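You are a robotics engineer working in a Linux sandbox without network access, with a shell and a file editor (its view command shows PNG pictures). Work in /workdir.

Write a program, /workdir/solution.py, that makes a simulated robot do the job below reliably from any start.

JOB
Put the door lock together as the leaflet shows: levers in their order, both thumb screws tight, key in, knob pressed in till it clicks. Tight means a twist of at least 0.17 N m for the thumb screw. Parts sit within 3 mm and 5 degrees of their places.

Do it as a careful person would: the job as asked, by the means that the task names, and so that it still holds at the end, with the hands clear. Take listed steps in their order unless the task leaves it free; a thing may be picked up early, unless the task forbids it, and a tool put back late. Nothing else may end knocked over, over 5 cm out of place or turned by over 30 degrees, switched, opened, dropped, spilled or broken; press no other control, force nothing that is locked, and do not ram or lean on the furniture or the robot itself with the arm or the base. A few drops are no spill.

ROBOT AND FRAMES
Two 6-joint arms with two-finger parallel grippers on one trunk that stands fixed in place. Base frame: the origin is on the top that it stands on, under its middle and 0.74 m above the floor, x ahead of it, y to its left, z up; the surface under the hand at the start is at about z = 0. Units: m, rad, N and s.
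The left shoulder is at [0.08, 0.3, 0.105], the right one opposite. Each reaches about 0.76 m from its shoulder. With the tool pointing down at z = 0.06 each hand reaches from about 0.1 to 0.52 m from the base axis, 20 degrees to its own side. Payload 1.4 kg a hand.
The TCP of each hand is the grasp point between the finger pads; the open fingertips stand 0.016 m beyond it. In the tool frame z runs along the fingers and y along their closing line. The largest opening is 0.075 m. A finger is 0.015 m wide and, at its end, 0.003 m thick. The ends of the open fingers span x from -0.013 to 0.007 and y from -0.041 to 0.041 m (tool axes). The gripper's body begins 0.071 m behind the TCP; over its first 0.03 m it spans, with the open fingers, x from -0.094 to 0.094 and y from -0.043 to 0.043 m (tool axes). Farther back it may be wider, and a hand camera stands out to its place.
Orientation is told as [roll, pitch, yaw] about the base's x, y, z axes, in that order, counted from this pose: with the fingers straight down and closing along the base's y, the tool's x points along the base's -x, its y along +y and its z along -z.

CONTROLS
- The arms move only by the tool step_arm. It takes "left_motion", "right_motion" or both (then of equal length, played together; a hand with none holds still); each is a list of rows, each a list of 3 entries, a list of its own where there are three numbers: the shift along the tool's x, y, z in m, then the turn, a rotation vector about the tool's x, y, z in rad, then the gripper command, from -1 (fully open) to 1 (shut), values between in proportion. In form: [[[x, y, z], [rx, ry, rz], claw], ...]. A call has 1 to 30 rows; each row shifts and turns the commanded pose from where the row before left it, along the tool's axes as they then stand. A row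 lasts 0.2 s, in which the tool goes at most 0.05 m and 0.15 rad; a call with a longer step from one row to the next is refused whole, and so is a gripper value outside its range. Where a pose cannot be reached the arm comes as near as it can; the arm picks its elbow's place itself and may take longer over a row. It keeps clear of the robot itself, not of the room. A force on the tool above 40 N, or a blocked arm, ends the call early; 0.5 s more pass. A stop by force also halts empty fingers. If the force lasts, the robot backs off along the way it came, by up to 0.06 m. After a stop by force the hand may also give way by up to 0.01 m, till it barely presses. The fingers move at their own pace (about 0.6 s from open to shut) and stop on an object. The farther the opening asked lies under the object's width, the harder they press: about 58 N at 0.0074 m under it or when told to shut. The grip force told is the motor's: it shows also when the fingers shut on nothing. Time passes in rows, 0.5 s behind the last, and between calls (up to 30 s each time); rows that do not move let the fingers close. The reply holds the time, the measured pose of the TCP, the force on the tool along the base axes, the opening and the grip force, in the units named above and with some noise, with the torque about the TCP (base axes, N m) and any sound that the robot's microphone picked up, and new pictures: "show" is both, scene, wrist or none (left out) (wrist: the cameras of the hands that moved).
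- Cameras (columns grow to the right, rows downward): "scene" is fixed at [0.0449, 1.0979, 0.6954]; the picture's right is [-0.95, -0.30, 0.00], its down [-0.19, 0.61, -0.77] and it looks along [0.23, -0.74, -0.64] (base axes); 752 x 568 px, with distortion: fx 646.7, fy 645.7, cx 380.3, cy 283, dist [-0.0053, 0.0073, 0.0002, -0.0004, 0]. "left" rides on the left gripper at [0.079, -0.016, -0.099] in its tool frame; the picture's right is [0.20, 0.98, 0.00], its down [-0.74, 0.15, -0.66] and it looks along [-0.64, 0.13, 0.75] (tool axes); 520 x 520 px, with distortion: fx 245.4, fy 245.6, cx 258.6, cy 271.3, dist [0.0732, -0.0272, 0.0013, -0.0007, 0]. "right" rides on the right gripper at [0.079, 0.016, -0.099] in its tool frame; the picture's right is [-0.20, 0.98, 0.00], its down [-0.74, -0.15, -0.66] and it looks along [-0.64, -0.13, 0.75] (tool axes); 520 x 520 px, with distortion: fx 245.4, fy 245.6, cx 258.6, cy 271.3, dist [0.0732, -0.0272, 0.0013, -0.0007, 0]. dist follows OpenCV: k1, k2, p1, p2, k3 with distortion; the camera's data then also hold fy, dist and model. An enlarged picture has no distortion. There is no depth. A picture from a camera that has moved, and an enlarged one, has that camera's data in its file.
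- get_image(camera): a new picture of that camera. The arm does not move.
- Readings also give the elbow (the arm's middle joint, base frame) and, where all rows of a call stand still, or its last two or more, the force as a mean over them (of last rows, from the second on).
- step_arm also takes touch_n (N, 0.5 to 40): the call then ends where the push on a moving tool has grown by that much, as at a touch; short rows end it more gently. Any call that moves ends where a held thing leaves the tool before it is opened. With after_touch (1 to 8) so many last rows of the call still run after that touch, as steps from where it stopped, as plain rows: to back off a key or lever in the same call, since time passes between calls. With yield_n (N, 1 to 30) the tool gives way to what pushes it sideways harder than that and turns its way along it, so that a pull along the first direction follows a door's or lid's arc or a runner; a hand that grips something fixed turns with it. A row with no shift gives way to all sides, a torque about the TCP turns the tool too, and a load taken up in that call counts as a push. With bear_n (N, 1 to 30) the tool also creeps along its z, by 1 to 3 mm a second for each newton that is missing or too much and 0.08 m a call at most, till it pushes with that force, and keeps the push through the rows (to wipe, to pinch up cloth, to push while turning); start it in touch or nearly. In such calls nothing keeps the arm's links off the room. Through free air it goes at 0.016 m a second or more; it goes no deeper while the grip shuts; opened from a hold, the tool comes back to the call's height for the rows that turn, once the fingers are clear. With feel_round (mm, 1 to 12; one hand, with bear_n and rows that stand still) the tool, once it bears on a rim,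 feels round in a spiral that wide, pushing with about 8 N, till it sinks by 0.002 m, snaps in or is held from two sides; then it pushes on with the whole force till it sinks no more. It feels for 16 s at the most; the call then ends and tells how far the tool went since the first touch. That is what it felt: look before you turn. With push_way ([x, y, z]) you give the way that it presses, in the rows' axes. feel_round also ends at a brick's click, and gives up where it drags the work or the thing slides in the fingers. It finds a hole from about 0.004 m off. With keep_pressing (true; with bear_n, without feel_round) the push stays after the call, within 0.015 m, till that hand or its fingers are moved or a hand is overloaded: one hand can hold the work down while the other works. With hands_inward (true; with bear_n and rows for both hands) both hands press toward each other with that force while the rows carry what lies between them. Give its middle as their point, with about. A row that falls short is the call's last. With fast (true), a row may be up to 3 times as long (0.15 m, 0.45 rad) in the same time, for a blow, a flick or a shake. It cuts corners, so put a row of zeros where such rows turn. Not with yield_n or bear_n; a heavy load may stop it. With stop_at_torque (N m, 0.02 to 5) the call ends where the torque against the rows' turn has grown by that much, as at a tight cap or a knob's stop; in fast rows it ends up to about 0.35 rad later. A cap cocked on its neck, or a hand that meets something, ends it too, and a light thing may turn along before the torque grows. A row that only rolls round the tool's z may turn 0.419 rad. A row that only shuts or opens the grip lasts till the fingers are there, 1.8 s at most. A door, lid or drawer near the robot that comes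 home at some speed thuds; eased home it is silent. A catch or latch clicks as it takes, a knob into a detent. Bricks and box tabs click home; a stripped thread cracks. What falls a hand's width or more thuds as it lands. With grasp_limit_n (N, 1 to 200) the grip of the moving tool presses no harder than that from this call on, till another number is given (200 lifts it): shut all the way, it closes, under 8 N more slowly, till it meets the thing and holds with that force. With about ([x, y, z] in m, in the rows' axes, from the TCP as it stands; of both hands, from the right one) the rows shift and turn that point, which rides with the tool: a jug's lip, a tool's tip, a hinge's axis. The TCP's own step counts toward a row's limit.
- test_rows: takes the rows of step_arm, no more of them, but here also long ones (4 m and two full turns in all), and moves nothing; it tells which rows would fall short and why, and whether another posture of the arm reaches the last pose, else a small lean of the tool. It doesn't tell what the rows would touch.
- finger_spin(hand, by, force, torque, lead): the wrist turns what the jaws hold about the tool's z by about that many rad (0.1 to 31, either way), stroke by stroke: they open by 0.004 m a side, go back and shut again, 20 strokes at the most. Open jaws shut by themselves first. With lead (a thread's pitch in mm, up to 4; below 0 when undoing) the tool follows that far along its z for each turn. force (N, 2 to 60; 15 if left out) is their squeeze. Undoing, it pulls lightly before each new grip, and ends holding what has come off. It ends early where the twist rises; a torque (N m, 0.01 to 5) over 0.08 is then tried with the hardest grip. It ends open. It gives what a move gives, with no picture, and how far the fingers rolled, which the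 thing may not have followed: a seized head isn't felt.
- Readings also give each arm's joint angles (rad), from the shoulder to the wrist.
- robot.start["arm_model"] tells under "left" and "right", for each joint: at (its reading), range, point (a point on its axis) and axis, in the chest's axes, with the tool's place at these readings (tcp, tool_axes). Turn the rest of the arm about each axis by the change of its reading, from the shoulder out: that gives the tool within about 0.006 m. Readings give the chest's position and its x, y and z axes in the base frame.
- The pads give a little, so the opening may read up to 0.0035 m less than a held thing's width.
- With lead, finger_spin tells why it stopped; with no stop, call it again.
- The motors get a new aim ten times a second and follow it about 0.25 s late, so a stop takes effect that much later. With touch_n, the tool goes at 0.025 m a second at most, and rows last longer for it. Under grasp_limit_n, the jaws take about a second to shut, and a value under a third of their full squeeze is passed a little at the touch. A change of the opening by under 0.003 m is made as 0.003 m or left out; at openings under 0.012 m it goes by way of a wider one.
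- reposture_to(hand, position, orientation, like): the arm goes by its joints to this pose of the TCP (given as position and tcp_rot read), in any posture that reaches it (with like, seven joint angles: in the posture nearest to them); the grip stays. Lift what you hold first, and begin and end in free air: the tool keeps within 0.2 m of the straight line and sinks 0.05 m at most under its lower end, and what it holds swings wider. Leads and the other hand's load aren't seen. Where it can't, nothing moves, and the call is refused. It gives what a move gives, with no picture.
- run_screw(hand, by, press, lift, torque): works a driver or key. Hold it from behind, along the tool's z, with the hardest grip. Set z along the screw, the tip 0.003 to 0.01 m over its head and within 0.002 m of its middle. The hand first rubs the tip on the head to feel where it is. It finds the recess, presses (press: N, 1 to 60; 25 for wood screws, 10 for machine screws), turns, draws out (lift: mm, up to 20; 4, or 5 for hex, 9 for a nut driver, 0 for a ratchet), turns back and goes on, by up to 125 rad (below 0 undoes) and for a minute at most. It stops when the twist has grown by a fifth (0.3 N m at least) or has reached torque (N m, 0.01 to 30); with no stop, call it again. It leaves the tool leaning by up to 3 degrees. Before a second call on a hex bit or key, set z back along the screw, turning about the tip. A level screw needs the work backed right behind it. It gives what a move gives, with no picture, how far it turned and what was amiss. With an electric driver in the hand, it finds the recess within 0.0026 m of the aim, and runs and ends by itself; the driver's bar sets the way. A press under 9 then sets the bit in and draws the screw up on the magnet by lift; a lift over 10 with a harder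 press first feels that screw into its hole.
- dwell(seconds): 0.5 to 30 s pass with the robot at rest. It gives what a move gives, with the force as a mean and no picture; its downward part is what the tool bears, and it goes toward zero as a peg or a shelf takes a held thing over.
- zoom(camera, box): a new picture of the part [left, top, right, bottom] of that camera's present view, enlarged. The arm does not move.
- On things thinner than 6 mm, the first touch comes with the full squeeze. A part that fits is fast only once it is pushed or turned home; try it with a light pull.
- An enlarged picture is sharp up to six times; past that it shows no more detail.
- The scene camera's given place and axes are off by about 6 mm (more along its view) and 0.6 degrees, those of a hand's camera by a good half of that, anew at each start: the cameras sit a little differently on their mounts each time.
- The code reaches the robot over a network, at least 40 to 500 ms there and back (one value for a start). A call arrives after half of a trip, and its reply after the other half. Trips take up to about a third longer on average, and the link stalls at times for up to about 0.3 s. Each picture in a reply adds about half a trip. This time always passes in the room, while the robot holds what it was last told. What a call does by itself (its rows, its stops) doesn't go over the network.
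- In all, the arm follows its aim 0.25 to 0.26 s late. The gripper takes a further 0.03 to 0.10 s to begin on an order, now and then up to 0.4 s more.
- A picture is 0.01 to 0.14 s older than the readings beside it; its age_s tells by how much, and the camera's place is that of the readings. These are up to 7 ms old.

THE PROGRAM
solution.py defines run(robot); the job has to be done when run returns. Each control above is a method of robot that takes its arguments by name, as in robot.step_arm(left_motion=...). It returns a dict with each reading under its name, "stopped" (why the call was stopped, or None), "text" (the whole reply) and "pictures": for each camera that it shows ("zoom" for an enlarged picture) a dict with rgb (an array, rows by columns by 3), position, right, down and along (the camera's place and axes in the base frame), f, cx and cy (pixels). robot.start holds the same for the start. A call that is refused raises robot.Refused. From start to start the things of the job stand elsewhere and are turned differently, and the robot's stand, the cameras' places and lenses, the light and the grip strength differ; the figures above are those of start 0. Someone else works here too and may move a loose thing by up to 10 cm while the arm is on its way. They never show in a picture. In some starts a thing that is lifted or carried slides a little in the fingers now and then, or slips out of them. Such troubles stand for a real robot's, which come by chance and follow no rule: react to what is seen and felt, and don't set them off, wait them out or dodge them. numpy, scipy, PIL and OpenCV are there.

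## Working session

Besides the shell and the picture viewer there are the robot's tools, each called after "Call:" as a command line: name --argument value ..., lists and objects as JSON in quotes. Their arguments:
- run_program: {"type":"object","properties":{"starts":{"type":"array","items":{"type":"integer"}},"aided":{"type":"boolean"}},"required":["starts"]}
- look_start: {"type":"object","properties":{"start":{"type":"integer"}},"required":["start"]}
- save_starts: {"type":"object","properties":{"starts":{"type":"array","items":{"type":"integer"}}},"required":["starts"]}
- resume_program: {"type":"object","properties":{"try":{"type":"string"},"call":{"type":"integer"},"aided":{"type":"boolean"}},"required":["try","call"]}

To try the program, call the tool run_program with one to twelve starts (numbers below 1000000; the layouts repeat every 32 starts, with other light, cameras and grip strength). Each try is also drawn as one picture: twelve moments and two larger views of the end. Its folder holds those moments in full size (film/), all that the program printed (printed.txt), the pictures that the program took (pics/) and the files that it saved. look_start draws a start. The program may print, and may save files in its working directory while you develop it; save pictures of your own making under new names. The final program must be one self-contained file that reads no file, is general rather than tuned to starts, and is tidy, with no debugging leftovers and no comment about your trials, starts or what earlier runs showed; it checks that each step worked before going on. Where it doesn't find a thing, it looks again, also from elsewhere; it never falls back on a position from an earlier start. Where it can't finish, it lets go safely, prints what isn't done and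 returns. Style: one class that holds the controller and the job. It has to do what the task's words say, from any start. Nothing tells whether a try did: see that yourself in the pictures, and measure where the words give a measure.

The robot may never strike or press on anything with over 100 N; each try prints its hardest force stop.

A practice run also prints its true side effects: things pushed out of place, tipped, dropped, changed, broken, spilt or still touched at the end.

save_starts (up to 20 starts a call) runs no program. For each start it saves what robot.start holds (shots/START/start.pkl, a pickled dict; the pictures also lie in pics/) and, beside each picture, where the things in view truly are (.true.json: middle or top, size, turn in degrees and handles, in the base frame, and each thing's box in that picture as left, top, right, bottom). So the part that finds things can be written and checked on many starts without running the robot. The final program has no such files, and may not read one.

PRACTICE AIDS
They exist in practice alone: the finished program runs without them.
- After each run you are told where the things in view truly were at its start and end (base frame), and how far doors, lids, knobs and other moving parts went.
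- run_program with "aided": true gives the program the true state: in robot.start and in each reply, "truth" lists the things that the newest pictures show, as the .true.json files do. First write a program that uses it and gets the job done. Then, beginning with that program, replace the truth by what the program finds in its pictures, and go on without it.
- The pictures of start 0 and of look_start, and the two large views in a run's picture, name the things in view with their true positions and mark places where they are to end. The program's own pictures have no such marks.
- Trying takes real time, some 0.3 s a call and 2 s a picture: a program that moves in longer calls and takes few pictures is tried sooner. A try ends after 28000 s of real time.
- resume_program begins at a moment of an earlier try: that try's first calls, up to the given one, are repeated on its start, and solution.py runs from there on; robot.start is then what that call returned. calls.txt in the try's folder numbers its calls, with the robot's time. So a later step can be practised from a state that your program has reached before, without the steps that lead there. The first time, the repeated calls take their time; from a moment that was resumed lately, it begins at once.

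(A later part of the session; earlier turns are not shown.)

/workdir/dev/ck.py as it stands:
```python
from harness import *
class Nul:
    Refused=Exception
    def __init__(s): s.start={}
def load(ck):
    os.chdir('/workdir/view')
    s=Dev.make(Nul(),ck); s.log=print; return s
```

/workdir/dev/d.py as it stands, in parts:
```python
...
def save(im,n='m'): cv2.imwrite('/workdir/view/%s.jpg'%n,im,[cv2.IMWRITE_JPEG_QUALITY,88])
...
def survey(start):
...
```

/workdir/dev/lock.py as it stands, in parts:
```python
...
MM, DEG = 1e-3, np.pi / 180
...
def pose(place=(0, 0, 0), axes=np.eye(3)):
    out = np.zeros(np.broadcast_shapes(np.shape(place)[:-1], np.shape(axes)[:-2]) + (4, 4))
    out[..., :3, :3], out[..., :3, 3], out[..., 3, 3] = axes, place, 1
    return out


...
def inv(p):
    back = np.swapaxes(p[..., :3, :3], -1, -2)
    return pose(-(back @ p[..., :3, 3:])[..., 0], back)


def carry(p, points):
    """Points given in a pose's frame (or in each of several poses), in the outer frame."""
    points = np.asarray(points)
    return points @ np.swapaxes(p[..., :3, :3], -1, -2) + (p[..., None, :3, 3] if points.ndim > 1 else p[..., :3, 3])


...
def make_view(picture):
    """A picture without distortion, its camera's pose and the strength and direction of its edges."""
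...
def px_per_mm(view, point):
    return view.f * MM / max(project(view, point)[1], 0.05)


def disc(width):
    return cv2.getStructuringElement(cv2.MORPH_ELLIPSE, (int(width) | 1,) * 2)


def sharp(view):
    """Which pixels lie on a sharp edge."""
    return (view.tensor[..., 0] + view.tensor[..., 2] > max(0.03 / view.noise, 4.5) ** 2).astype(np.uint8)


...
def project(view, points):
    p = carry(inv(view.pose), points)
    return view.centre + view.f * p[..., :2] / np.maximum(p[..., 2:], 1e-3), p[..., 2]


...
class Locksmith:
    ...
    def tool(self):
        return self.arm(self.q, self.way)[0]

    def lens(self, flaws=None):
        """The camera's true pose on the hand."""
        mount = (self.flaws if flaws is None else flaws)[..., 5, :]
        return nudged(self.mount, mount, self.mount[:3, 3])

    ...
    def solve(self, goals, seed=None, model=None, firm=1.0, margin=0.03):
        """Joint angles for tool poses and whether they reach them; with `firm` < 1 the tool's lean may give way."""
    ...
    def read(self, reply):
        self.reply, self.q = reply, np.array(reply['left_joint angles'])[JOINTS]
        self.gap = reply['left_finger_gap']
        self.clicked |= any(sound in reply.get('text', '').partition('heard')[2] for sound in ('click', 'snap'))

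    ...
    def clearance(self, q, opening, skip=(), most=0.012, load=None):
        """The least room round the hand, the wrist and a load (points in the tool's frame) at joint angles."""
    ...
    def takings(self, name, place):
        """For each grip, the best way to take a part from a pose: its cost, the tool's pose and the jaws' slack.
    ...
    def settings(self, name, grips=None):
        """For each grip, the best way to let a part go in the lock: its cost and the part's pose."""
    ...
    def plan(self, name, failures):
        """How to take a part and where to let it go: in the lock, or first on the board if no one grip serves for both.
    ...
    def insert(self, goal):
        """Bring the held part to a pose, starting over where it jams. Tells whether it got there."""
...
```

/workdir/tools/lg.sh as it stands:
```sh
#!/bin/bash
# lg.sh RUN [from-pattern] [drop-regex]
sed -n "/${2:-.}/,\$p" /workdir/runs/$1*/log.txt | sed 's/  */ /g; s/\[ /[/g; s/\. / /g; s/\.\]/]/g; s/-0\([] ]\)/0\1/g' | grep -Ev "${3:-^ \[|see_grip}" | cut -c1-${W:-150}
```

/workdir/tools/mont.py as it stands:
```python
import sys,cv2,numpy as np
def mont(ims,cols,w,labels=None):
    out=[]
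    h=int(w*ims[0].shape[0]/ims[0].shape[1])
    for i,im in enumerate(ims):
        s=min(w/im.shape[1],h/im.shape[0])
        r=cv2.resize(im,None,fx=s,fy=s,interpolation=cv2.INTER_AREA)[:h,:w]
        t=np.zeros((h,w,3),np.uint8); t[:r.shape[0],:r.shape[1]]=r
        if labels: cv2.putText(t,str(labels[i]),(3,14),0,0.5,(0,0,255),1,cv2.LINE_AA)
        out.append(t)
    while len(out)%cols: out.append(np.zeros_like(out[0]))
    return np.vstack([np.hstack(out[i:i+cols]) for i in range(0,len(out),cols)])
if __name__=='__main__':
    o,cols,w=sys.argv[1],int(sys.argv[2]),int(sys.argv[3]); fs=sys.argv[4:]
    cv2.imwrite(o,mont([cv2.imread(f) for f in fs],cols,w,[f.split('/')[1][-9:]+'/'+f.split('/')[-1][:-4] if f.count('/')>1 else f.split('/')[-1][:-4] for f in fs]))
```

```bash
cd /workdir && W=170 tools/lg.sh 032_start4 "WATCH 1133" "^ \[.*gap4[0-9]|overlook|shake" | head -70
```

```text
 WATCH 1133 off [0.3 1.4 18.3] [-3.1 -6.6 -0.1] L [-0.2 0.1 0.6] []
 dip 21 -> 12 HELD lag 39
 locate 1139 2 [0 -1 0.3] [-2.3 0.1 0.7]
 WATCH 1139 off [0.1 -0.6 16.6] [-5.8 -6.4 1.2] L [1.1 0.1 0.2] []
 dip -13 -> -13 lag -30
 WATCH 1143 off [0.4 -2.4 17.3] [-5.6 -6.5 1 ] L [-0.2 -0.4 -1.3] []
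 dip -9 -> -7 lag -30
 WATCH 1148 off [0.5 -3 17.4] [-5.4 -6.2 0.1] L [-0.6 -0.1 -0.1] []
 dip -9 -> -12 lag -18
 WATCH 1152 off [0.5 -3.2 20 ] [-4.9 -6.2 -0.1] L [0.9 -0.2 0.2] []
 WATCH 1154 off [0.2 -3.2 19.9] [-4.9 -6.1 0 ] L [-0.8 0.2 0 ] []
 WATCH 1156 off [-0.1 -2.8 20 ] [-4.8 -6.1 0 ] L [0.5 -0.6 0.2] []
 WATCH 1158 off [-0.1 -1.3 20.5] [-4.5 -6 -0.2] L [0.2 0 -0.1] []
 WATCH 1160 off [0.2 -1 20.5] [-4.5 -6.1 0 ] L [-0.3 0 -0.1] []
 WATCH 1162 off [0.3 -1 20.4] [-4.5 -6.1 0.1] L [-0.9 -0.2 -0.1] []
 WATCH 1164 off [0.4 -0.9 20.3] [-4.5 -6.2 0.1] L [0.2 -0.1 -0.1] []
 WATCH 1166 off [0.4 -0.9 20.2] [-4.5 -6.1 -0.3] L [0.7 0 0.2] []
 dip 29 -> 18 HELD lag 35
 WATCH 1169 off [0.6 0.4 17.2] [-4.9 -6 -0.2] L [-0.4 0.3 0.4] []
 dip 25 -> 2 HELD lag 37
 WATCH 1172 off [0.8 1.3 17.1] [-4.8 -6.1 -0.1] L [0.7 -0.2 0.2] []
 dip -19 -> -26 lag -22
 anchor 1177 True [0.6 -0.5 1.6]
 see_grip 1178 knob score 0.47 n 357 [1.6 0.1 -2.2] [3.9 6.2 4 ]
 locate 1182 2 [-0.4 0.8 -0.7] [1.5 1.4 0.4]
 WATCH 1182 off [-1.4 1.2 39.3] [6 0.4 0.4] L [-0.1 0.3 -0.7] []
 dip 34 -> 47 lag 1
 locate 1186 2 [0.3 0 0.4] [0.2 -1.1 0.1]
 WATCH 1186 off [0.5 0.2 27.5] [4.2 -0.5 -0.5] L [0 0.1 0.1] []
 locate 1189 2 [0.1 -0.1 0 ] [0.4 -1.1 -1 ]
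 WATCH 1189 off [1 3.5 29.1] [5.2 -1.9 -1.1] L [-0.2 0.3 -0.3] []
 locate 1192 2 [0 0 0] [-0.5 1.5 0.5]
 WATCH 1192 off [-1 1.4 26.7] [4.2 -0.6 0.6] L [0.7 -0.2 0.2] []
 dip -19 -> -19 lag -20
 locate 1197 2 [-0.1 0.1 -0.2] [-0.4 0.7 -0.6]
 WATCH 1197 off [-0.4 2.1 31 ] [4.5 -0.1 0.1] L [-0.2 0.1 -0.2] []
 locate 1200 2 [0.1 0 0 ] [0.1 0 -0.1]
 WATCH 1200 off [0.6 0.7 30 ] [4.1 -0.1 0.1] L [-0.8 0.2 0.5] []
 locate 1202 2 [0 0 0] [0.1 -0.4 -0.8]
 WATCH 1202 off [0.9 0.9 30.1] [4.3 -0.4 -0.4] L [0.1 -0.1 0 ] []
 dip 28 -> 37 lag 3
 locate 1205 2 [0 -0.1 0.1] [0.5 -0.7 0.7]
 WATCH 1205 off [0.3 -0.9 20.3] [2.7 -0.4 -0.2] L [0.5 -0.1 -0.1] []
 dip 24 -> 42 lag -4
 locate 1209 2 [0.2 0.1 -0.2] [0.5 -0.2 4.6]
 WATCH 1209 off [-0.1 -0.7 9.7] [1.3 -0.2 0.9] L [-0.7 0.1 -0.1] []
 dip 20 -> 30 lag 4
 WATCH 1212 off [-0.1 0.2 1.8] [0 0.6 0.4] L [0.5 0 0.3] []
INSERT -> True
LET GO knob True
 [1213] step 3 z93.0 F[1 -0.4 0.1] T0.00 gap50.8 g0 
 [1214] step 3 z93.0 F[-0.2 -0.4 0.3] T0.01 gap50.8 g0 
 [1215] step 7 z128.0 F[0.4 0.2 -3.5] T0.01 gap50.8 g0 
 locate 1216 1 [0.8 -0.8 2.6] [0.1 -0.1 0 ]
SITS knob True []
== checkpoint knob call 1216 t 2412 real 3638 {'step': 3044, 'zoom': 357, 'test': 2}
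 [1217] step 13 z150.3 F[-6.5 -0.3 -3.8] T0.06 gap11.9 g0 
 anchor 1218 True [-0.4 0.4 -0.2]
 [1219] step 6 z133.0 F[6.8 -1.2 2.9] T-0.07 gap11.9 g0 
 [1220] step 9 z128.6 F[0.3 0.1 -1.5] T0.00 gap11.9 g0 
 [1221] step 9 z132.9 F[2.4 0.4 0.7] T-0.03 gap11.9 g0 
 [1223] step 4 z124.6 F[7.2 0.4 1.9] T-0.02 gap11.9 g0 
 [1224] step 9 z124.3 F[2.6 -0.8 0 ] T0.04 gap11.9 g0 
 [1225] step 5 z117.8 F[6.9 -0.8 3 ] T0.03 gap11.9 g0 
 [1226] step 4 z117.1 F[3.4 0 7.4] T0.02 gap11.9 g0 
 [1227] step 4 z116.5 F[3.9 -0.2 11.9] T0.04 gap11.9 g1 
 [1228] step 4 z116.0 F[4.9 -1.3 15 ] T0.00 gap11.9 g0 
 [1229] step 4 z114.8 F[3.2 -0.7 19.3] T0.00 gap11.7 g0 heard: snap
 [1230] step 8 z116.8 F[0.8 -0.3 -0.2] T-0.05 gap11.7 g0 
 [1231] step 6 z141.0 F[-4.1 0.2 -3.7] T0.02 gap11.9 g0 
```

```bash
cd /workdir && W=130 tools/lg.sh 032_start4 "checkpoint second screw" "XXX" | grep -E "step 1[0-9] |step 2[0-9] |step 30|TIGHT" | awk 'NR<=400' | grep -E "g[1-9][0-9]|TIGHT" | cut -c1-80; python - <<'EOF'
import sys; sys.path.insert(0,'/workdir/dev')
from ck import *
s=load('/workdir/runs/032_start4/ck_noplan_spring.pkl'); s.keep=lambda *a:0; s.allowed=lambda p:True
n='spring'; P=s.parts[n]; pl=s.things[n][1]; print(pp(pl), carry(pl,P.shape.middle))
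w=s.takings(n,pl); st,g=s.settings(n)
print(np.sort(w.cost)[:5],np.sort(st)[:5],np.sort(w.cost+st)[:5]); s.plan(n,0)
print({k:pp(v[1]).round() for k,v in s.things.items()})
EOF
```

```text
 [750] step 28 z61.8 F[4.8 1 0.1] T0.09 gap21.9 g13 
 [755] step 28 z62.1 F[5 1.2 0.4] T0.08 gap21.9 g16 
 [760] step 28 z62.2 F[5.6 -0.5 0.2] T0.08 gap21.3 g37 
 [765] step 28 z60.5 F[4.6 -0.6 0.2] T0.10 gap21.8 g33 
 [770] step 28 z62.7 F[4.8 -0.3 0.8] T0.07 gap21.8 g36 
 [775] step 28 z63.0 F[4.8 0.2 0.4] T0.11 gap21.4 g32 
 [780] step 28 z62.3 F[4.2 0.7 -0.9] T0.08 gap21.4 g33 
 [785] step 28 z62.8 F[3.9 0.8 0.6] T0.09 gap21.8 g36 
 [790] step 28 z64.3 F[2.9 0.7 3 ] T0.10 gap21.6 g36 
 [795] step 28 z62.6 F[3.1 1.5 0.7] T0.05 gap21.4 g33 
 [800] step 28 z61.7 F[3.6 -0.1 0.7] T0.09 gap21.6 g32 
 [805] step 28 z62.3 F[4 -0.8 -0.1] T0.32 gap21.8 g37 
 [810] step 28 z63.1 F[3.5 -0.3 0.4] T0.34 gap21.8 g32 
TIGHTEN first screw True
 [827] step 28 z63.5 F[3.7 -2 1.2] T0.07 gap21.8 g15 
 [832] step 28 z64.9 F[3.8 -3.1 1.2] T0.12 gap21.8 g13 
 [837] step 28 z62.7 F[5.3 -1.2 0 ] T0.08 gap21.8 g33 
 [842] step 28 z63.9 F[4.4 -2.9 0.6] T0.08 gap21.4 g36 
 [847] step 28 z64.0 F[4.6 -2.7 1.9] T0.08 gap21.4 g36 
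 [852] step 28 z63.7 F[4.3 -1.1 1.1] T0.07 gap21.8 g32 
 [857] step 28 z64.0 F[4.4 -2.5 2.7] T0.09 gap21.8 g36 
 [862] step 28 z63.7 F[4.2 -2.6 2.6] T0.07 gap21.3 g36 
 [867] step 28 z65.6 F[3.2 -1.2 2.3] T0.07 gap21.4 g33 
 [872] step 28 z62.5 F[5.1 -2.1 0.2] T0.04 gap21.8 g37 
 [877] step 28 z65.0 F[4.4 -1.2 1.9] T0.11 gap21.3 g36 
 [882] step 28 z64.3 F[3.3 -2.7 2.4] T0.20 gap21.4 g33 
 [887] step 28 z64.4 F[3.7 -3 2.2] T0.20 gap21.4 g31 
 [892] step 28 z64.6 F[4.2 -1.6 1.7] T0.40 gap21.6 g55 
 [897] step 28 z63.0 F[4 -1.2 0.4] T0.46 gap21.6 g55 
TIGHTEN second screw True
 [911] step 10 z124.9 F[0.4 0.3 -3.6] T0.06 gap4.3 g55 
 [975] step 30 z122.0 F[-0.2 -6.8 -4.5] T0.04 gap7.1 g56 
 [980] step 11 z43.9 F[-0.1 2.5 -1.7] T-0.03 gap7.1 g55 
 [981] step 11 z44.0 F[-0.9 0.1 -2.5] T0.00 gap7.1 g55 
 [982] step 11 z45.3 F[-0.3 -2.5 -1.5] T-0.01 gap7.1 g55 
 [1003] step 22 z136.8 F[4.6 0.1 1.3] T-0.01 gap44.9 g55 
 [1006] step 12 z130.7 F[3.6 -1.2 1.2] T0.13 gap44.9 g54 
 [1011] step 11 z131.5 F[-0.4 0.6 -3.2] T-0.06 gap44.9 g55 
 [1052] step 12 z107.4 F[-2.6 -0.8 2.9] T0.00 gap44.9 g55 
 [1077] step 12 z107.5 F[-4.2 -0.8 2.8] T0.01 gap44.9 g55 
 [1104] step 12 z107.2 F[-0.6 -0.2 4.8] T0.02 gap44.9 g54 
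 [1134] step 12 z108.4 F[1.1 0.1 3.6] T0.02 gap44.9 g55 
 [1170] step 12 z107.5 F[-4 0.2 2.8] T0.01 gap44.9 g54 
 [1179] step 15 z130.3 F[4 0.5 1.8] T-0.08 gap44.9 g55 
[-367.7   86.5    5.5 -110.    25.6  108. ] [-0.4  0.1  0. ]
[1.8 inf inf inf inf] [2.5 2.5 2.7 2.7 2.8] [inf inf inf inf inf]
PLAN spring NONE [-367.7   86.5    5.5 -110.    25.6  108. ]
{'knob': array([-268.,  -30.,    6., -110.,    3.,  142.]), 'first screw': array([-221.,  -65.,    1.,   -1.,   -1.,   -5.]), 'spring': array([-368.,   86.,    6., -110.,   26.,  108.]), 'dead bolt': array([-350., -128.,    0.,    0.,    0.,  102.]), 'cover': array([215.,  95.,  13.,   0.,   0.,   0.]), 'second screw': array([ 128., -225.,  -12.,    1.,    1.,   13.]), 'blue lever': array([186., -75.,  10.,  -0.,  -0.,  -0.]), 'brass lever': array([186., -20.,   9.,   0.,  -0.,  -0.]), 'copper lever': array([ 187., -130.,    9.,    0.,   -0.,    0.]), 'key': array([  56., -125.,    0.,   -0.,   -4.,    0.]), 'latch bolt': array([25., 26.,  7.,  0.,  0.,  0.]), 'follower': array([-20.,  26.,   4.,   0.,   0.,   0.])}
```

```bash
cd /workdir && python - <<'EOF'
import sys; sys.path.insert(0,'/workdir/dev')
from ck import *
s=load('/workdir/runs/032_start4/ck_noplan_spring.pkl'); s.keep=lambda *a:0; s.allowed=lambda p:True
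n='spring'; P=s.parts[n]; pl=s.things[n][1]
tools=(pl@P.turns)[:,None]@P.grips
live=(tools[...,2,2]<-.8)&(np.abs(tools[...,2,1])<.07)
T=tools[live]; q,r=s.solve(T,margin=.06); a,h=s.solve(pose(.025*Z)@T,q)
for t,qq,rr,hh in list(zip(T,q,r,h))[::3][:24]:
    print((t[:3,3]*1e3).round(),t[:3,2].round(2),rr,hh,np.round(qq,2), '%.1f %.1f'%(s.clearance(qq,.025,[n],.005)*1e3,s.clearance(qq,.017,[n],.005)*1e3))
print(s.limits.round(2))
EOF
```

```text
[-378.   91.   16.] [-0.5  0.3 -0.8] True True [-0.7  0.5  1.7  0.3  1.8  0.3] -0.1 -0.0
[-382.   94.   18.] [-0.1  0.1 -1. ] True True [-0.8  1.   0.7  1.2  1.6  0.3] 0.1 0.4
[-387.   97.   17.] [ 0.3 -0.1 -0.9] False False [-0.8  1.1  0.6  1.5  1.4  0.2] -5.3 -4.7
[-390.   99.   16.] [ 0.5 -0.2 -0.8] False False [-0.6  1.   0.8  1.5  1.4 -2. ] -3.3 -3.1
[-386.   96.   18.] [ 0.2 -0.  -1. ] False False [-0.5  0.9  0.8  1.5  1.7 -2. ] 0.6 1.0
[-381.   93.   17.] [-0.2  0.2 -0.9] False False [-0.4  0.6  1.5  0.9  1.9 -2. ] 0.8 0.8
[-377.   93.   16.] [-0.5  0.2 -0.8] True True [-0.7  0.5  1.6  0.4  1.9  0.2] -0.1 0.0
[-382.   95.   18.] [-0.2  0.  -1. ] True False [-0.7  1.1  0.5  1.4  1.7  0.3] 0.2 0.4
[-387.   98.   17.] [ 0.2 -0.2 -0.9] False False [-0.8  1.1  0.6  1.5  1.6  0.3] -5.4 -5.3
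[-390.  100.   16.] [ 0.5 -0.3 -0.8] False False [-0.6  0.9  0.9  1.5  1.5 -2. ] -10.2 -9.7
[-385.   97.   18.] [ 0.1 -0.1 -1. ] False False [-0.5  1.4  0.1  1.5  1.7 -2. ] -44.4 -44.4
[-380.   94.   17.] [-0.3  0.1 -0.9] False False [-0.4  0.7  1.3  1.1  2.  -2. ] -1.4 -1.4
[-390.   99.   16.] [ 0.5 -0.2 -0.8] False False [-0.6  1.   0.8  1.5  1.4 -2. ] -3.3 -3.1
[-386.   96.   18.] [ 0.2 -0.  -1. ] False False [-0.5  0.9  0.8  1.5  1.7 -2. ] 0.6 1.0
[-381.   93.   17.] [-0.2  0.2 -0.9] False False [-0.4  0.6  1.5  0.9  1.9 -2. ] 0.8 0.8
[-378.   91.   16.] [-0.5  0.3 -0.8] True True [-0.7  0.5  1.7  0.3  1.8  0.3] -0.1 -0.0
[-382.   94.   18.] [-0.1  0.1 -1. ] True True [-0.8  1.   0.7  1.2  1.6  0.3] 0.1 0.4
[-387.   97.   17.] [ 0.3 -0.1 -0.9] False False [-0.8  1.1  0.6  1.5  1.4  0.2] -5.3 -4.7
[-390.  100.   16.] [ 0.5 -0.3 -0.8] False False [-0.6  0.9  0.9  1.5  1.5 -2. ] -10.2 -9.7
[-385.   97.   18.] [ 0.1 -0.1 -1. ] False False [-0.5  1.4  0.1  1.5  1.7 -2. ] -44.4 -44.4
[-380.   94.   17.] [-0.3  0.1 -0.9] False False [-0.4  0.7  1.3  1.1  2.  -2. ] -1.4 -1.4
[-377.   93.   16.] [-0.5  0.2 -0.8] True True [-0.7  0.5  1.6  0.4  1.9  0.2] -0.1 0.0
[-382.   95.   18.] [-0.2  0.  -1. ] True False [-0.7  1.1  0.5  1.4  1.7  0.3] 0.2 0.4
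[-387.   98.   17.] [ 0.2 -0.2 -0.9] False False [-0.8  1.1  0.6  1.5  1.6  0.3] -5.4 -5.3
[[-2.6  3. ]
 [-1.5  2.1]
 [ 0.   3. ]
 [-1.5  1.5]
 [ 0.   3.1]
 [-2.1  2.1]]
```

```bash
cd /workdir && python - <<'EOF'
import re,numpy as np
name=None;D={}
for l in open('view/summ.txt'):
    if not l.startswith(' ') and not l[0].isdigit(): name=l.rsplit(' ',1)[0]
    elif l.startswith(' '):
        m=re.match(r'\s*(\d+) \[([^\]]*)\]',l)
        if m: D.setdefault(name,[]).append((int(m[1]),*map(float,m[2].split(','))))
for n,v in D.items():
    v=np.array(v); r=np.hypot(v[:,1]-.06,v[:,2]-.3); o=np.argsort(-r)[:3]
    print(n,len(v),'x %.2f..%.2f y %.2f..%.2f'%(v[:,1].min(),v[:,1].max(),v[:,2].min(),v[:,2].max()),'r',[(int(v[i,0]),round(r[i],2)) for i in o],'rmin %.2f'%r.min())
EOF
cat shots/10/pics/*scene.true.json 2>/dev/null | head -c 600; ls shots/10 shots/10/pics
```

```text
latch bolt 32 x 0.15..0.51 y 0.23..0.64 r [(2, np.float64(0.53)), (23, np.float64(0.5)), (27, np.float64(0.49))] rmin 0.14
spindle follower 32 x 0.13..0.54 y 0.14..0.69 r [(10, np.float64(0.51)), (4, np.float64(0.49)), (2, np.float64(0.49))] rmin 0.08
coil spring 32 x 0.13..0.53 y 0.20..0.63 r [(4, np.float64(0.49)), (10, np.float64(0.47)), (20, np.float64(0.45))] rmin 0.11
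dead bolt 32 x 0.14..0.51 y 0.26..0.70 r [(22, np.float64(0.53)), (28, np.float64(0.5)), (1, np.float64(0.49))] rmin 0.13
brass lock lever 32 x 0.31..0.36 y 0.06..0.06 r [(1, np.float64(0.38)), (2, np.float64(0.38)), (11, np.float64(0.38))] rmin 0.34
copper lock lever 28 x 0.20..0.25 y 0.06..0.06 r [(1, np.float64(0.3)), (2, np.float64(0.3)), (11, np.float64(0.3))] rmin 0.27
blued lock lever 31 x 0.26..0.30 y 0.06..0.06 r [(1, np.float64(0.34)), (2, np.float64(0.34)), (11, np.float64(0.34))] rmin 0.31
lock cover 32 x 0.42..0.47 y 0.04..0.04 r [(1, np.float64(0.49)), (2, np.float64(0.49)), (11, np.float64(0.49))] rmin 0.45
door key 26 x 0.20..0.26 y 0.20..0.20 r [(1, np.float64(0.22)), (2, np.float64(0.22)), (19, np.float64(0.22))] rmin 0.18
thumb screw 61 x 0.11..0.57 y -0.02..0.61 r [(27, np.float64(0.52)), (10, np.float64(0.49)), (14, np.float64(0.46))] rmin 0.08
door knob 31 x 0.29..0.43 y 0.56..0.76 r [(20, np.float64(0.56)), (24, np.float64(0.5)), (19, np.float64(0.49))] rmin 0.35
lock case 32 x 0.33..0.38 y 0.25..0.25 r [(1, np.float64(0.32)), (2, np.float64(0.32)), (11, np.float64(0.32))] rmin 0.27
lock parts board 32 x 0.33..0.38 y 0.25..0.25 r [(1, np.float64(0.32)), (2, np.float64(0.32)), (11, np.float64(0.32))] rmin 0.27
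striped cloth 32 x 0.63..0.68 y -0.12..-0.12 r [(1, np.float64(0.74)), (2, np.float64(0.74)), (11, np.float64(0.74))] rmin 0.70
door lock leaflet 28 x 0.60..0.66 y 0.49..0.59 r [(19, np.float64(0.64)), (13, np.float64(0.62)), (21, np.float64(0.62))] rmin 0.58
{"time_s": 0.0, "things": [{"name": "latch bolt", "centre": [0.455, 0.365, 0.022], "size": [0.135, 0.042, 0.019], "yaw": 82.0, "tilt": 0, "foot_top_z": [0.012, 0.031], "box": [285, 264, 337, 316]}, {"name": "spindle follower", "centre": [0.41, 0.667, 0.014], "size": [0.026, 0.028, 0.028], "yaw": -51.0, "tilt": 0, "foot_top_z": [0.0, 0.028], "box": [240, 406, 259, 429]}, {"name": "coil spring", "centre": [0.534, 0.271, 0.006], "size": [0.026, 0.011, 0.011], "yaw": 20.0, "tilt": 0, "foot_top_z": [0.0, 0.011], "box": [288, 253, 301, 259]}, {"name": "dead bolt", "centre": [0.202, 0.451, 0.022], "sshots/10:
pics
start.pkl

shots/10/pics:
000_left.json
000_left.png
000_left.true.json
000_right.json
000_right.png
000_right.true.json
000_scene.json
000_scene.png
000_scene.true.json
```

```bash
cd /workdir && cat > dev/replay.py <<'EOF'
"""offline views from a run's pictures"""
from ck import *
from d import save,mont,ortho
from PIL import Image
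def pic(run,n):
    f=glob.glob('/workdir/runs/%s*/pics/%03d_zoom'%(run,n)+'.png')[0]; j=json.load(open(f[:-3]+'json')); j['rgb']=np.array(Image.open(f).convert('RGB')); return j
import glob
def view(s,run,n):
    v=make_view(pic(run,n)); s.local=np.eye(4); s.way=np.zeros(6)
    s.q=v.q=s.solve(v.pose@inv(s.mount),None,s.chain,margin=-.1)[0]; v.pose=s.tool()@s.lens(); return v
EOF
cat runs/032_start10/pics/116_zoom.json; ls runs/032_start10/pics | grep -E "^11[0-9].*png" | tr '\n' ' '; cat > tools/t_spring.py <<'EOF'
import sys; sys.path.insert(0,'/workdir/dev')
from replay import *
import d,lock
def grey(view, point):
    scale = px_per_mm(view, point)
    size = np.sqrt(view.tensor[..., 0] + view.tensor[..., 2]).astype(np.float32)
    size = cv2.morphologyEx(cv2.morphologyEx(size, cv2.MORPH_CLOSE, disc(2.6 * scale)), cv2.MORPH_OPEN, disc(5 * scale))
    return size
s=load('/workdir/runs/032_start10/ck_found.pkl'); ims=[]
V=[(view(s,'032_start10',n),np.array([-21,204,-6])*MM) for n in (113,116)]
for st in (32,33,36,42,45,49,62):
    D=d.survey(st); V+=[(v,carry(D.W,v.thing['centre'])) for v in D.views if v.tag=='close' and v.thing['name']=='coil spring'][:1]
for v,c in V:
    sc=px_per_mm(v,c); px=project(v,c)[0]; g=grey(v,c); r=int(22*sc)
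    crop=lambda im:cv2.resize(cv2.getRectSubPix(im,(2*r,2*r),tuple(px)),(170,170))
    size=np.sqrt(v.tensor[...,0]+v.tensor[...,2])
    print('scale %.1f noise %.4f thr %.1f  grey max %.1f (%.3f)'%(sc,v.noise,max(.03/v.noise,4.5),crop(g).max(),crop(g).max()*v.noise))
    G=lambda a:crop(np.clip(a,0,255).astype(np.uint8))[...,None].repeat(3,2)
    ims.append(np.vstack([crop(v.rgb[...,::-1].copy()),G(size*v.noise*2500),G(sharp(v)*255),G(g*v.noise*2500)]))
save(np.hstack(ims))
EOF
python tools/t_spring.py
```

```text
110_zoom.png 111_zoom.png 114_zoom.png 115_zoom.png 117_zoom.png 118_zoom.png cat: runs/032_start10/pics/116_zoom.json: No such file or directory
Traceback (most recent call last):
  File "/workdir/tools/t_spring.py", line 10, in <module>
    V=[(view(s,'032_start10',n),np.array([-21,204,-6])*MM) for n in (113,116)]
        ~~~~^^^^^^^^^^^^^^^^^^^
  File "/workdir/dev/replay.py", line 9, in view
    v=make_view(pic(run,n)); s.local=np.eye(4); s.way=np.zeros(6)
                ~~~^^^^^^^
  File "/workdir/dev/replay.py", line 6, in pic
    f=glob.glob('/workdir/runs/%s*/pics/%03d_zoom'%(run,n)+'.png')[0]; j=json.load(open(f[:-3]+'json')); j['rgb']=np.array(Image.open(f).convert('RGB')); return j
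      ~~~~~~~~~~~~~~~~~~~~~~~~~~~~~~~~~~~~~~~~~~~~~~~~~~~~~~~~~~~~^^^
IndexError: list index out of range
```

View /workdir/view/m.jpg

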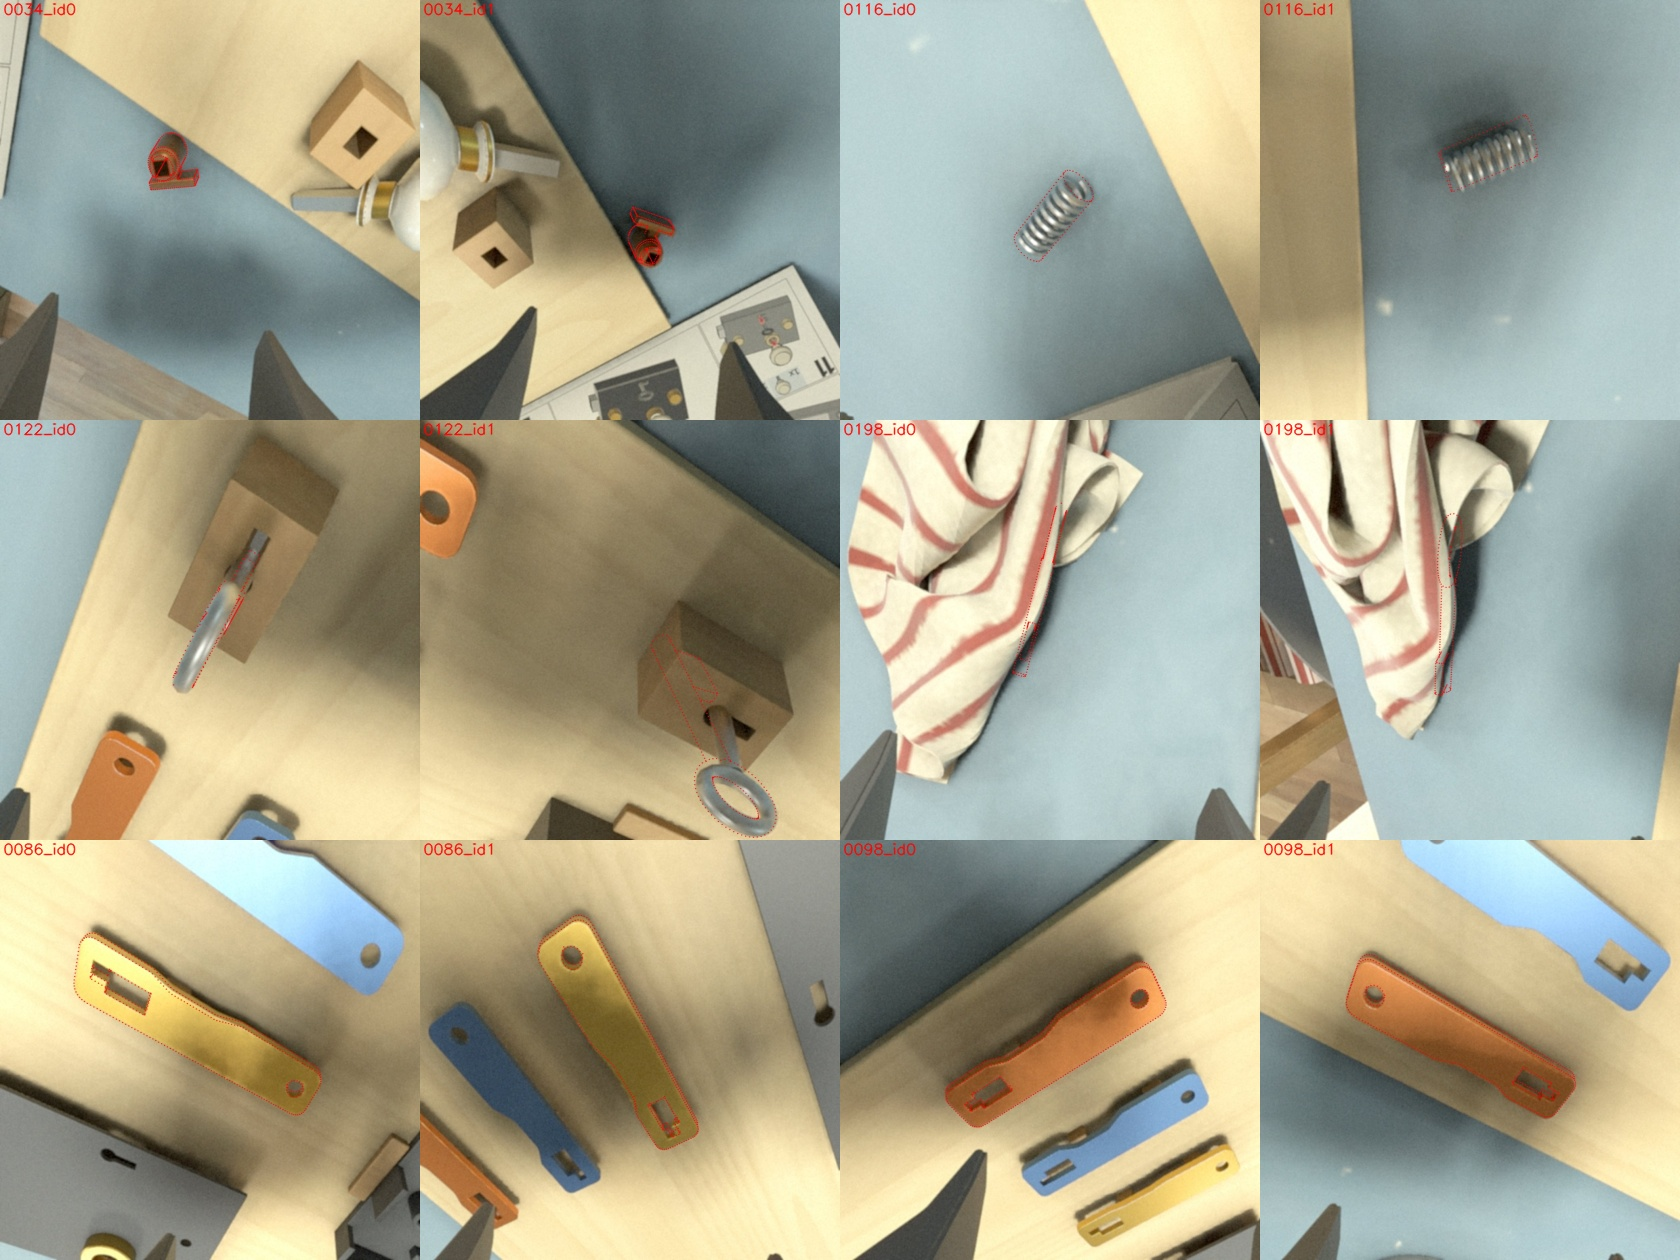

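```bash
cd /workdir && sed -i 's/%(run,n)+/%(run,n+2)+/' dev/replay.py && grep -B9 "id 116" runs/032_start10/log.txt | cut -c1-120; python tools/t_spring.py
```

```text
  anchor 106 False [-0. -0.  0.]
   [108] step 6  z159.4 F[-11.2   1.   -2.8] T0.09 gap75.1 g0  
  anchor 109 False [ 0. -0.  0.]
  id 110 [('follower', 0.18), ('key', 0.14), ('spring', 0.14)]
examine [328.6 232.2] -> [] 19s
   [111] step 18  z149.2 F[-8.   0.7 -4.8] T-0.05 gap75.1 g0  
  anchor 112 False [-0. -0.  0.]
   [114] step 27  z142.5 F[ 3.5  0.  -0.4] T0.02 gap75.1 g0  
  anchor 115 True [-0.7  0.1  1.1]
  id 116 [('spring', 0.06), ('follower', 0.03)]
scale 1.8 noise 0.0079 thr 4.5  grey max 0.9 (0.007)
scale 1.5 noise 0.0094 thr 4.5  grey max 12.1 (0.115)
scale 5.0 noise 0.0034 thr 8.8  grey max 40.5 (0.139)
scale 5.0 noise 0.0036 thr 8.4  grey max 38.8 (0.138)
scale 4.9 noise 0.0056 thr 5.4  grey max 38.3 (0.215)
scale 5.0 noise 0.0046 thr 6.6  grey max 30.8 (0.141)
scale 4.9 noise 0.0085 thr 4.5  grey max 14.0 (0.118)
scale 5.0 noise 0.0057 thr 5.3  grey max 18.6 (0.106)
scale 4.8 noise 0.0037 thr 8.2  grey max 57.4 (0.210)
```

```bash
cd /workdir && for n in 110 111 114 115 117 118 120 121; do python -c "
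import json;j=json.load(open('runs/032_start10/pics/${n}_zoom.json'));print($n,round(j['f']),j['position'])"; done; sed -n 108,120p runs/032_start10/calls.txt | cut -c1-100
```

```text
110 382 [0.3623, 0.1123, 0.2332]
111 542 [0.3622, 0.1125, 0.2332]
114 382 [0.1958, 0.0581, 0.2305]
115 640 [0.1957, 0.0579, 0.2305]
117 381 [0.0858, 0.0992, 0.2266]
118 648 [0.0858, 0.0991, 0.2264]
121 383 [0.2961, 0.1193, 0.2344]
108 298.2 s step_arm
109 298.4 s zoom
110 299.2 s zoom
111 307.0 s step_arm
112 307.2 s zoom
113 308.0 s zoom
114 314.6 s step_arm
115 314.9 s zoom
116 315.7 s zoom
117 320.0 s step_arm
118 320.2 s zoom
119 321.2 s zoom
120 326.0 s step_armTraceback (most recent call last):
  File "<string>", line 2, in <module>
    import json;j=json.load(open('runs/032_start10/pics/120_zoom.json'));print(120,round(j['f']),j['position'])
                            ~~~~^^^^^^^^^^^^^^^^^^^^^^^^^^^^^^^^^^^^^^^
FileNotFoundError: [Errno 2] No such file or directory: 'runs/032_start10/pics/120_zoom.json'
```

```bash
cd /workdir && python - <<'EOF'
p='dev/replay.py'; s=open(p).read()
a=s.index("    f=glob"); b=s.index("j=json")
s=s[:a]+"""    R=glob.glob('/workdir/runs/%s*'%run)[0]; zs=[int(l.split()[0]) for l in open(R+'/calls.txt') if l.split()[-1]=='zoom']
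    f=sorted(glob.glob(R+'/pics/*_zoom.png'),key=lambda f:int(os.path.basename(f).split('_')[0]))[zs.index(n)]; """+s[b:]
open(p,'w').write(s)
EOF
ls runs/032_start10/pics/*zoom.png | wc -l; grep -c zoom runs/032_start10/calls.txt; python tools/t_spring.py | head -2
```

```text
206
206
scale 4.1 noise 0.0056 thr 5.4  grey max 38.2 (0.213)
scale 4.3 noise 0.0069 thr 4.5  grey max 15.6 (0.108)
```

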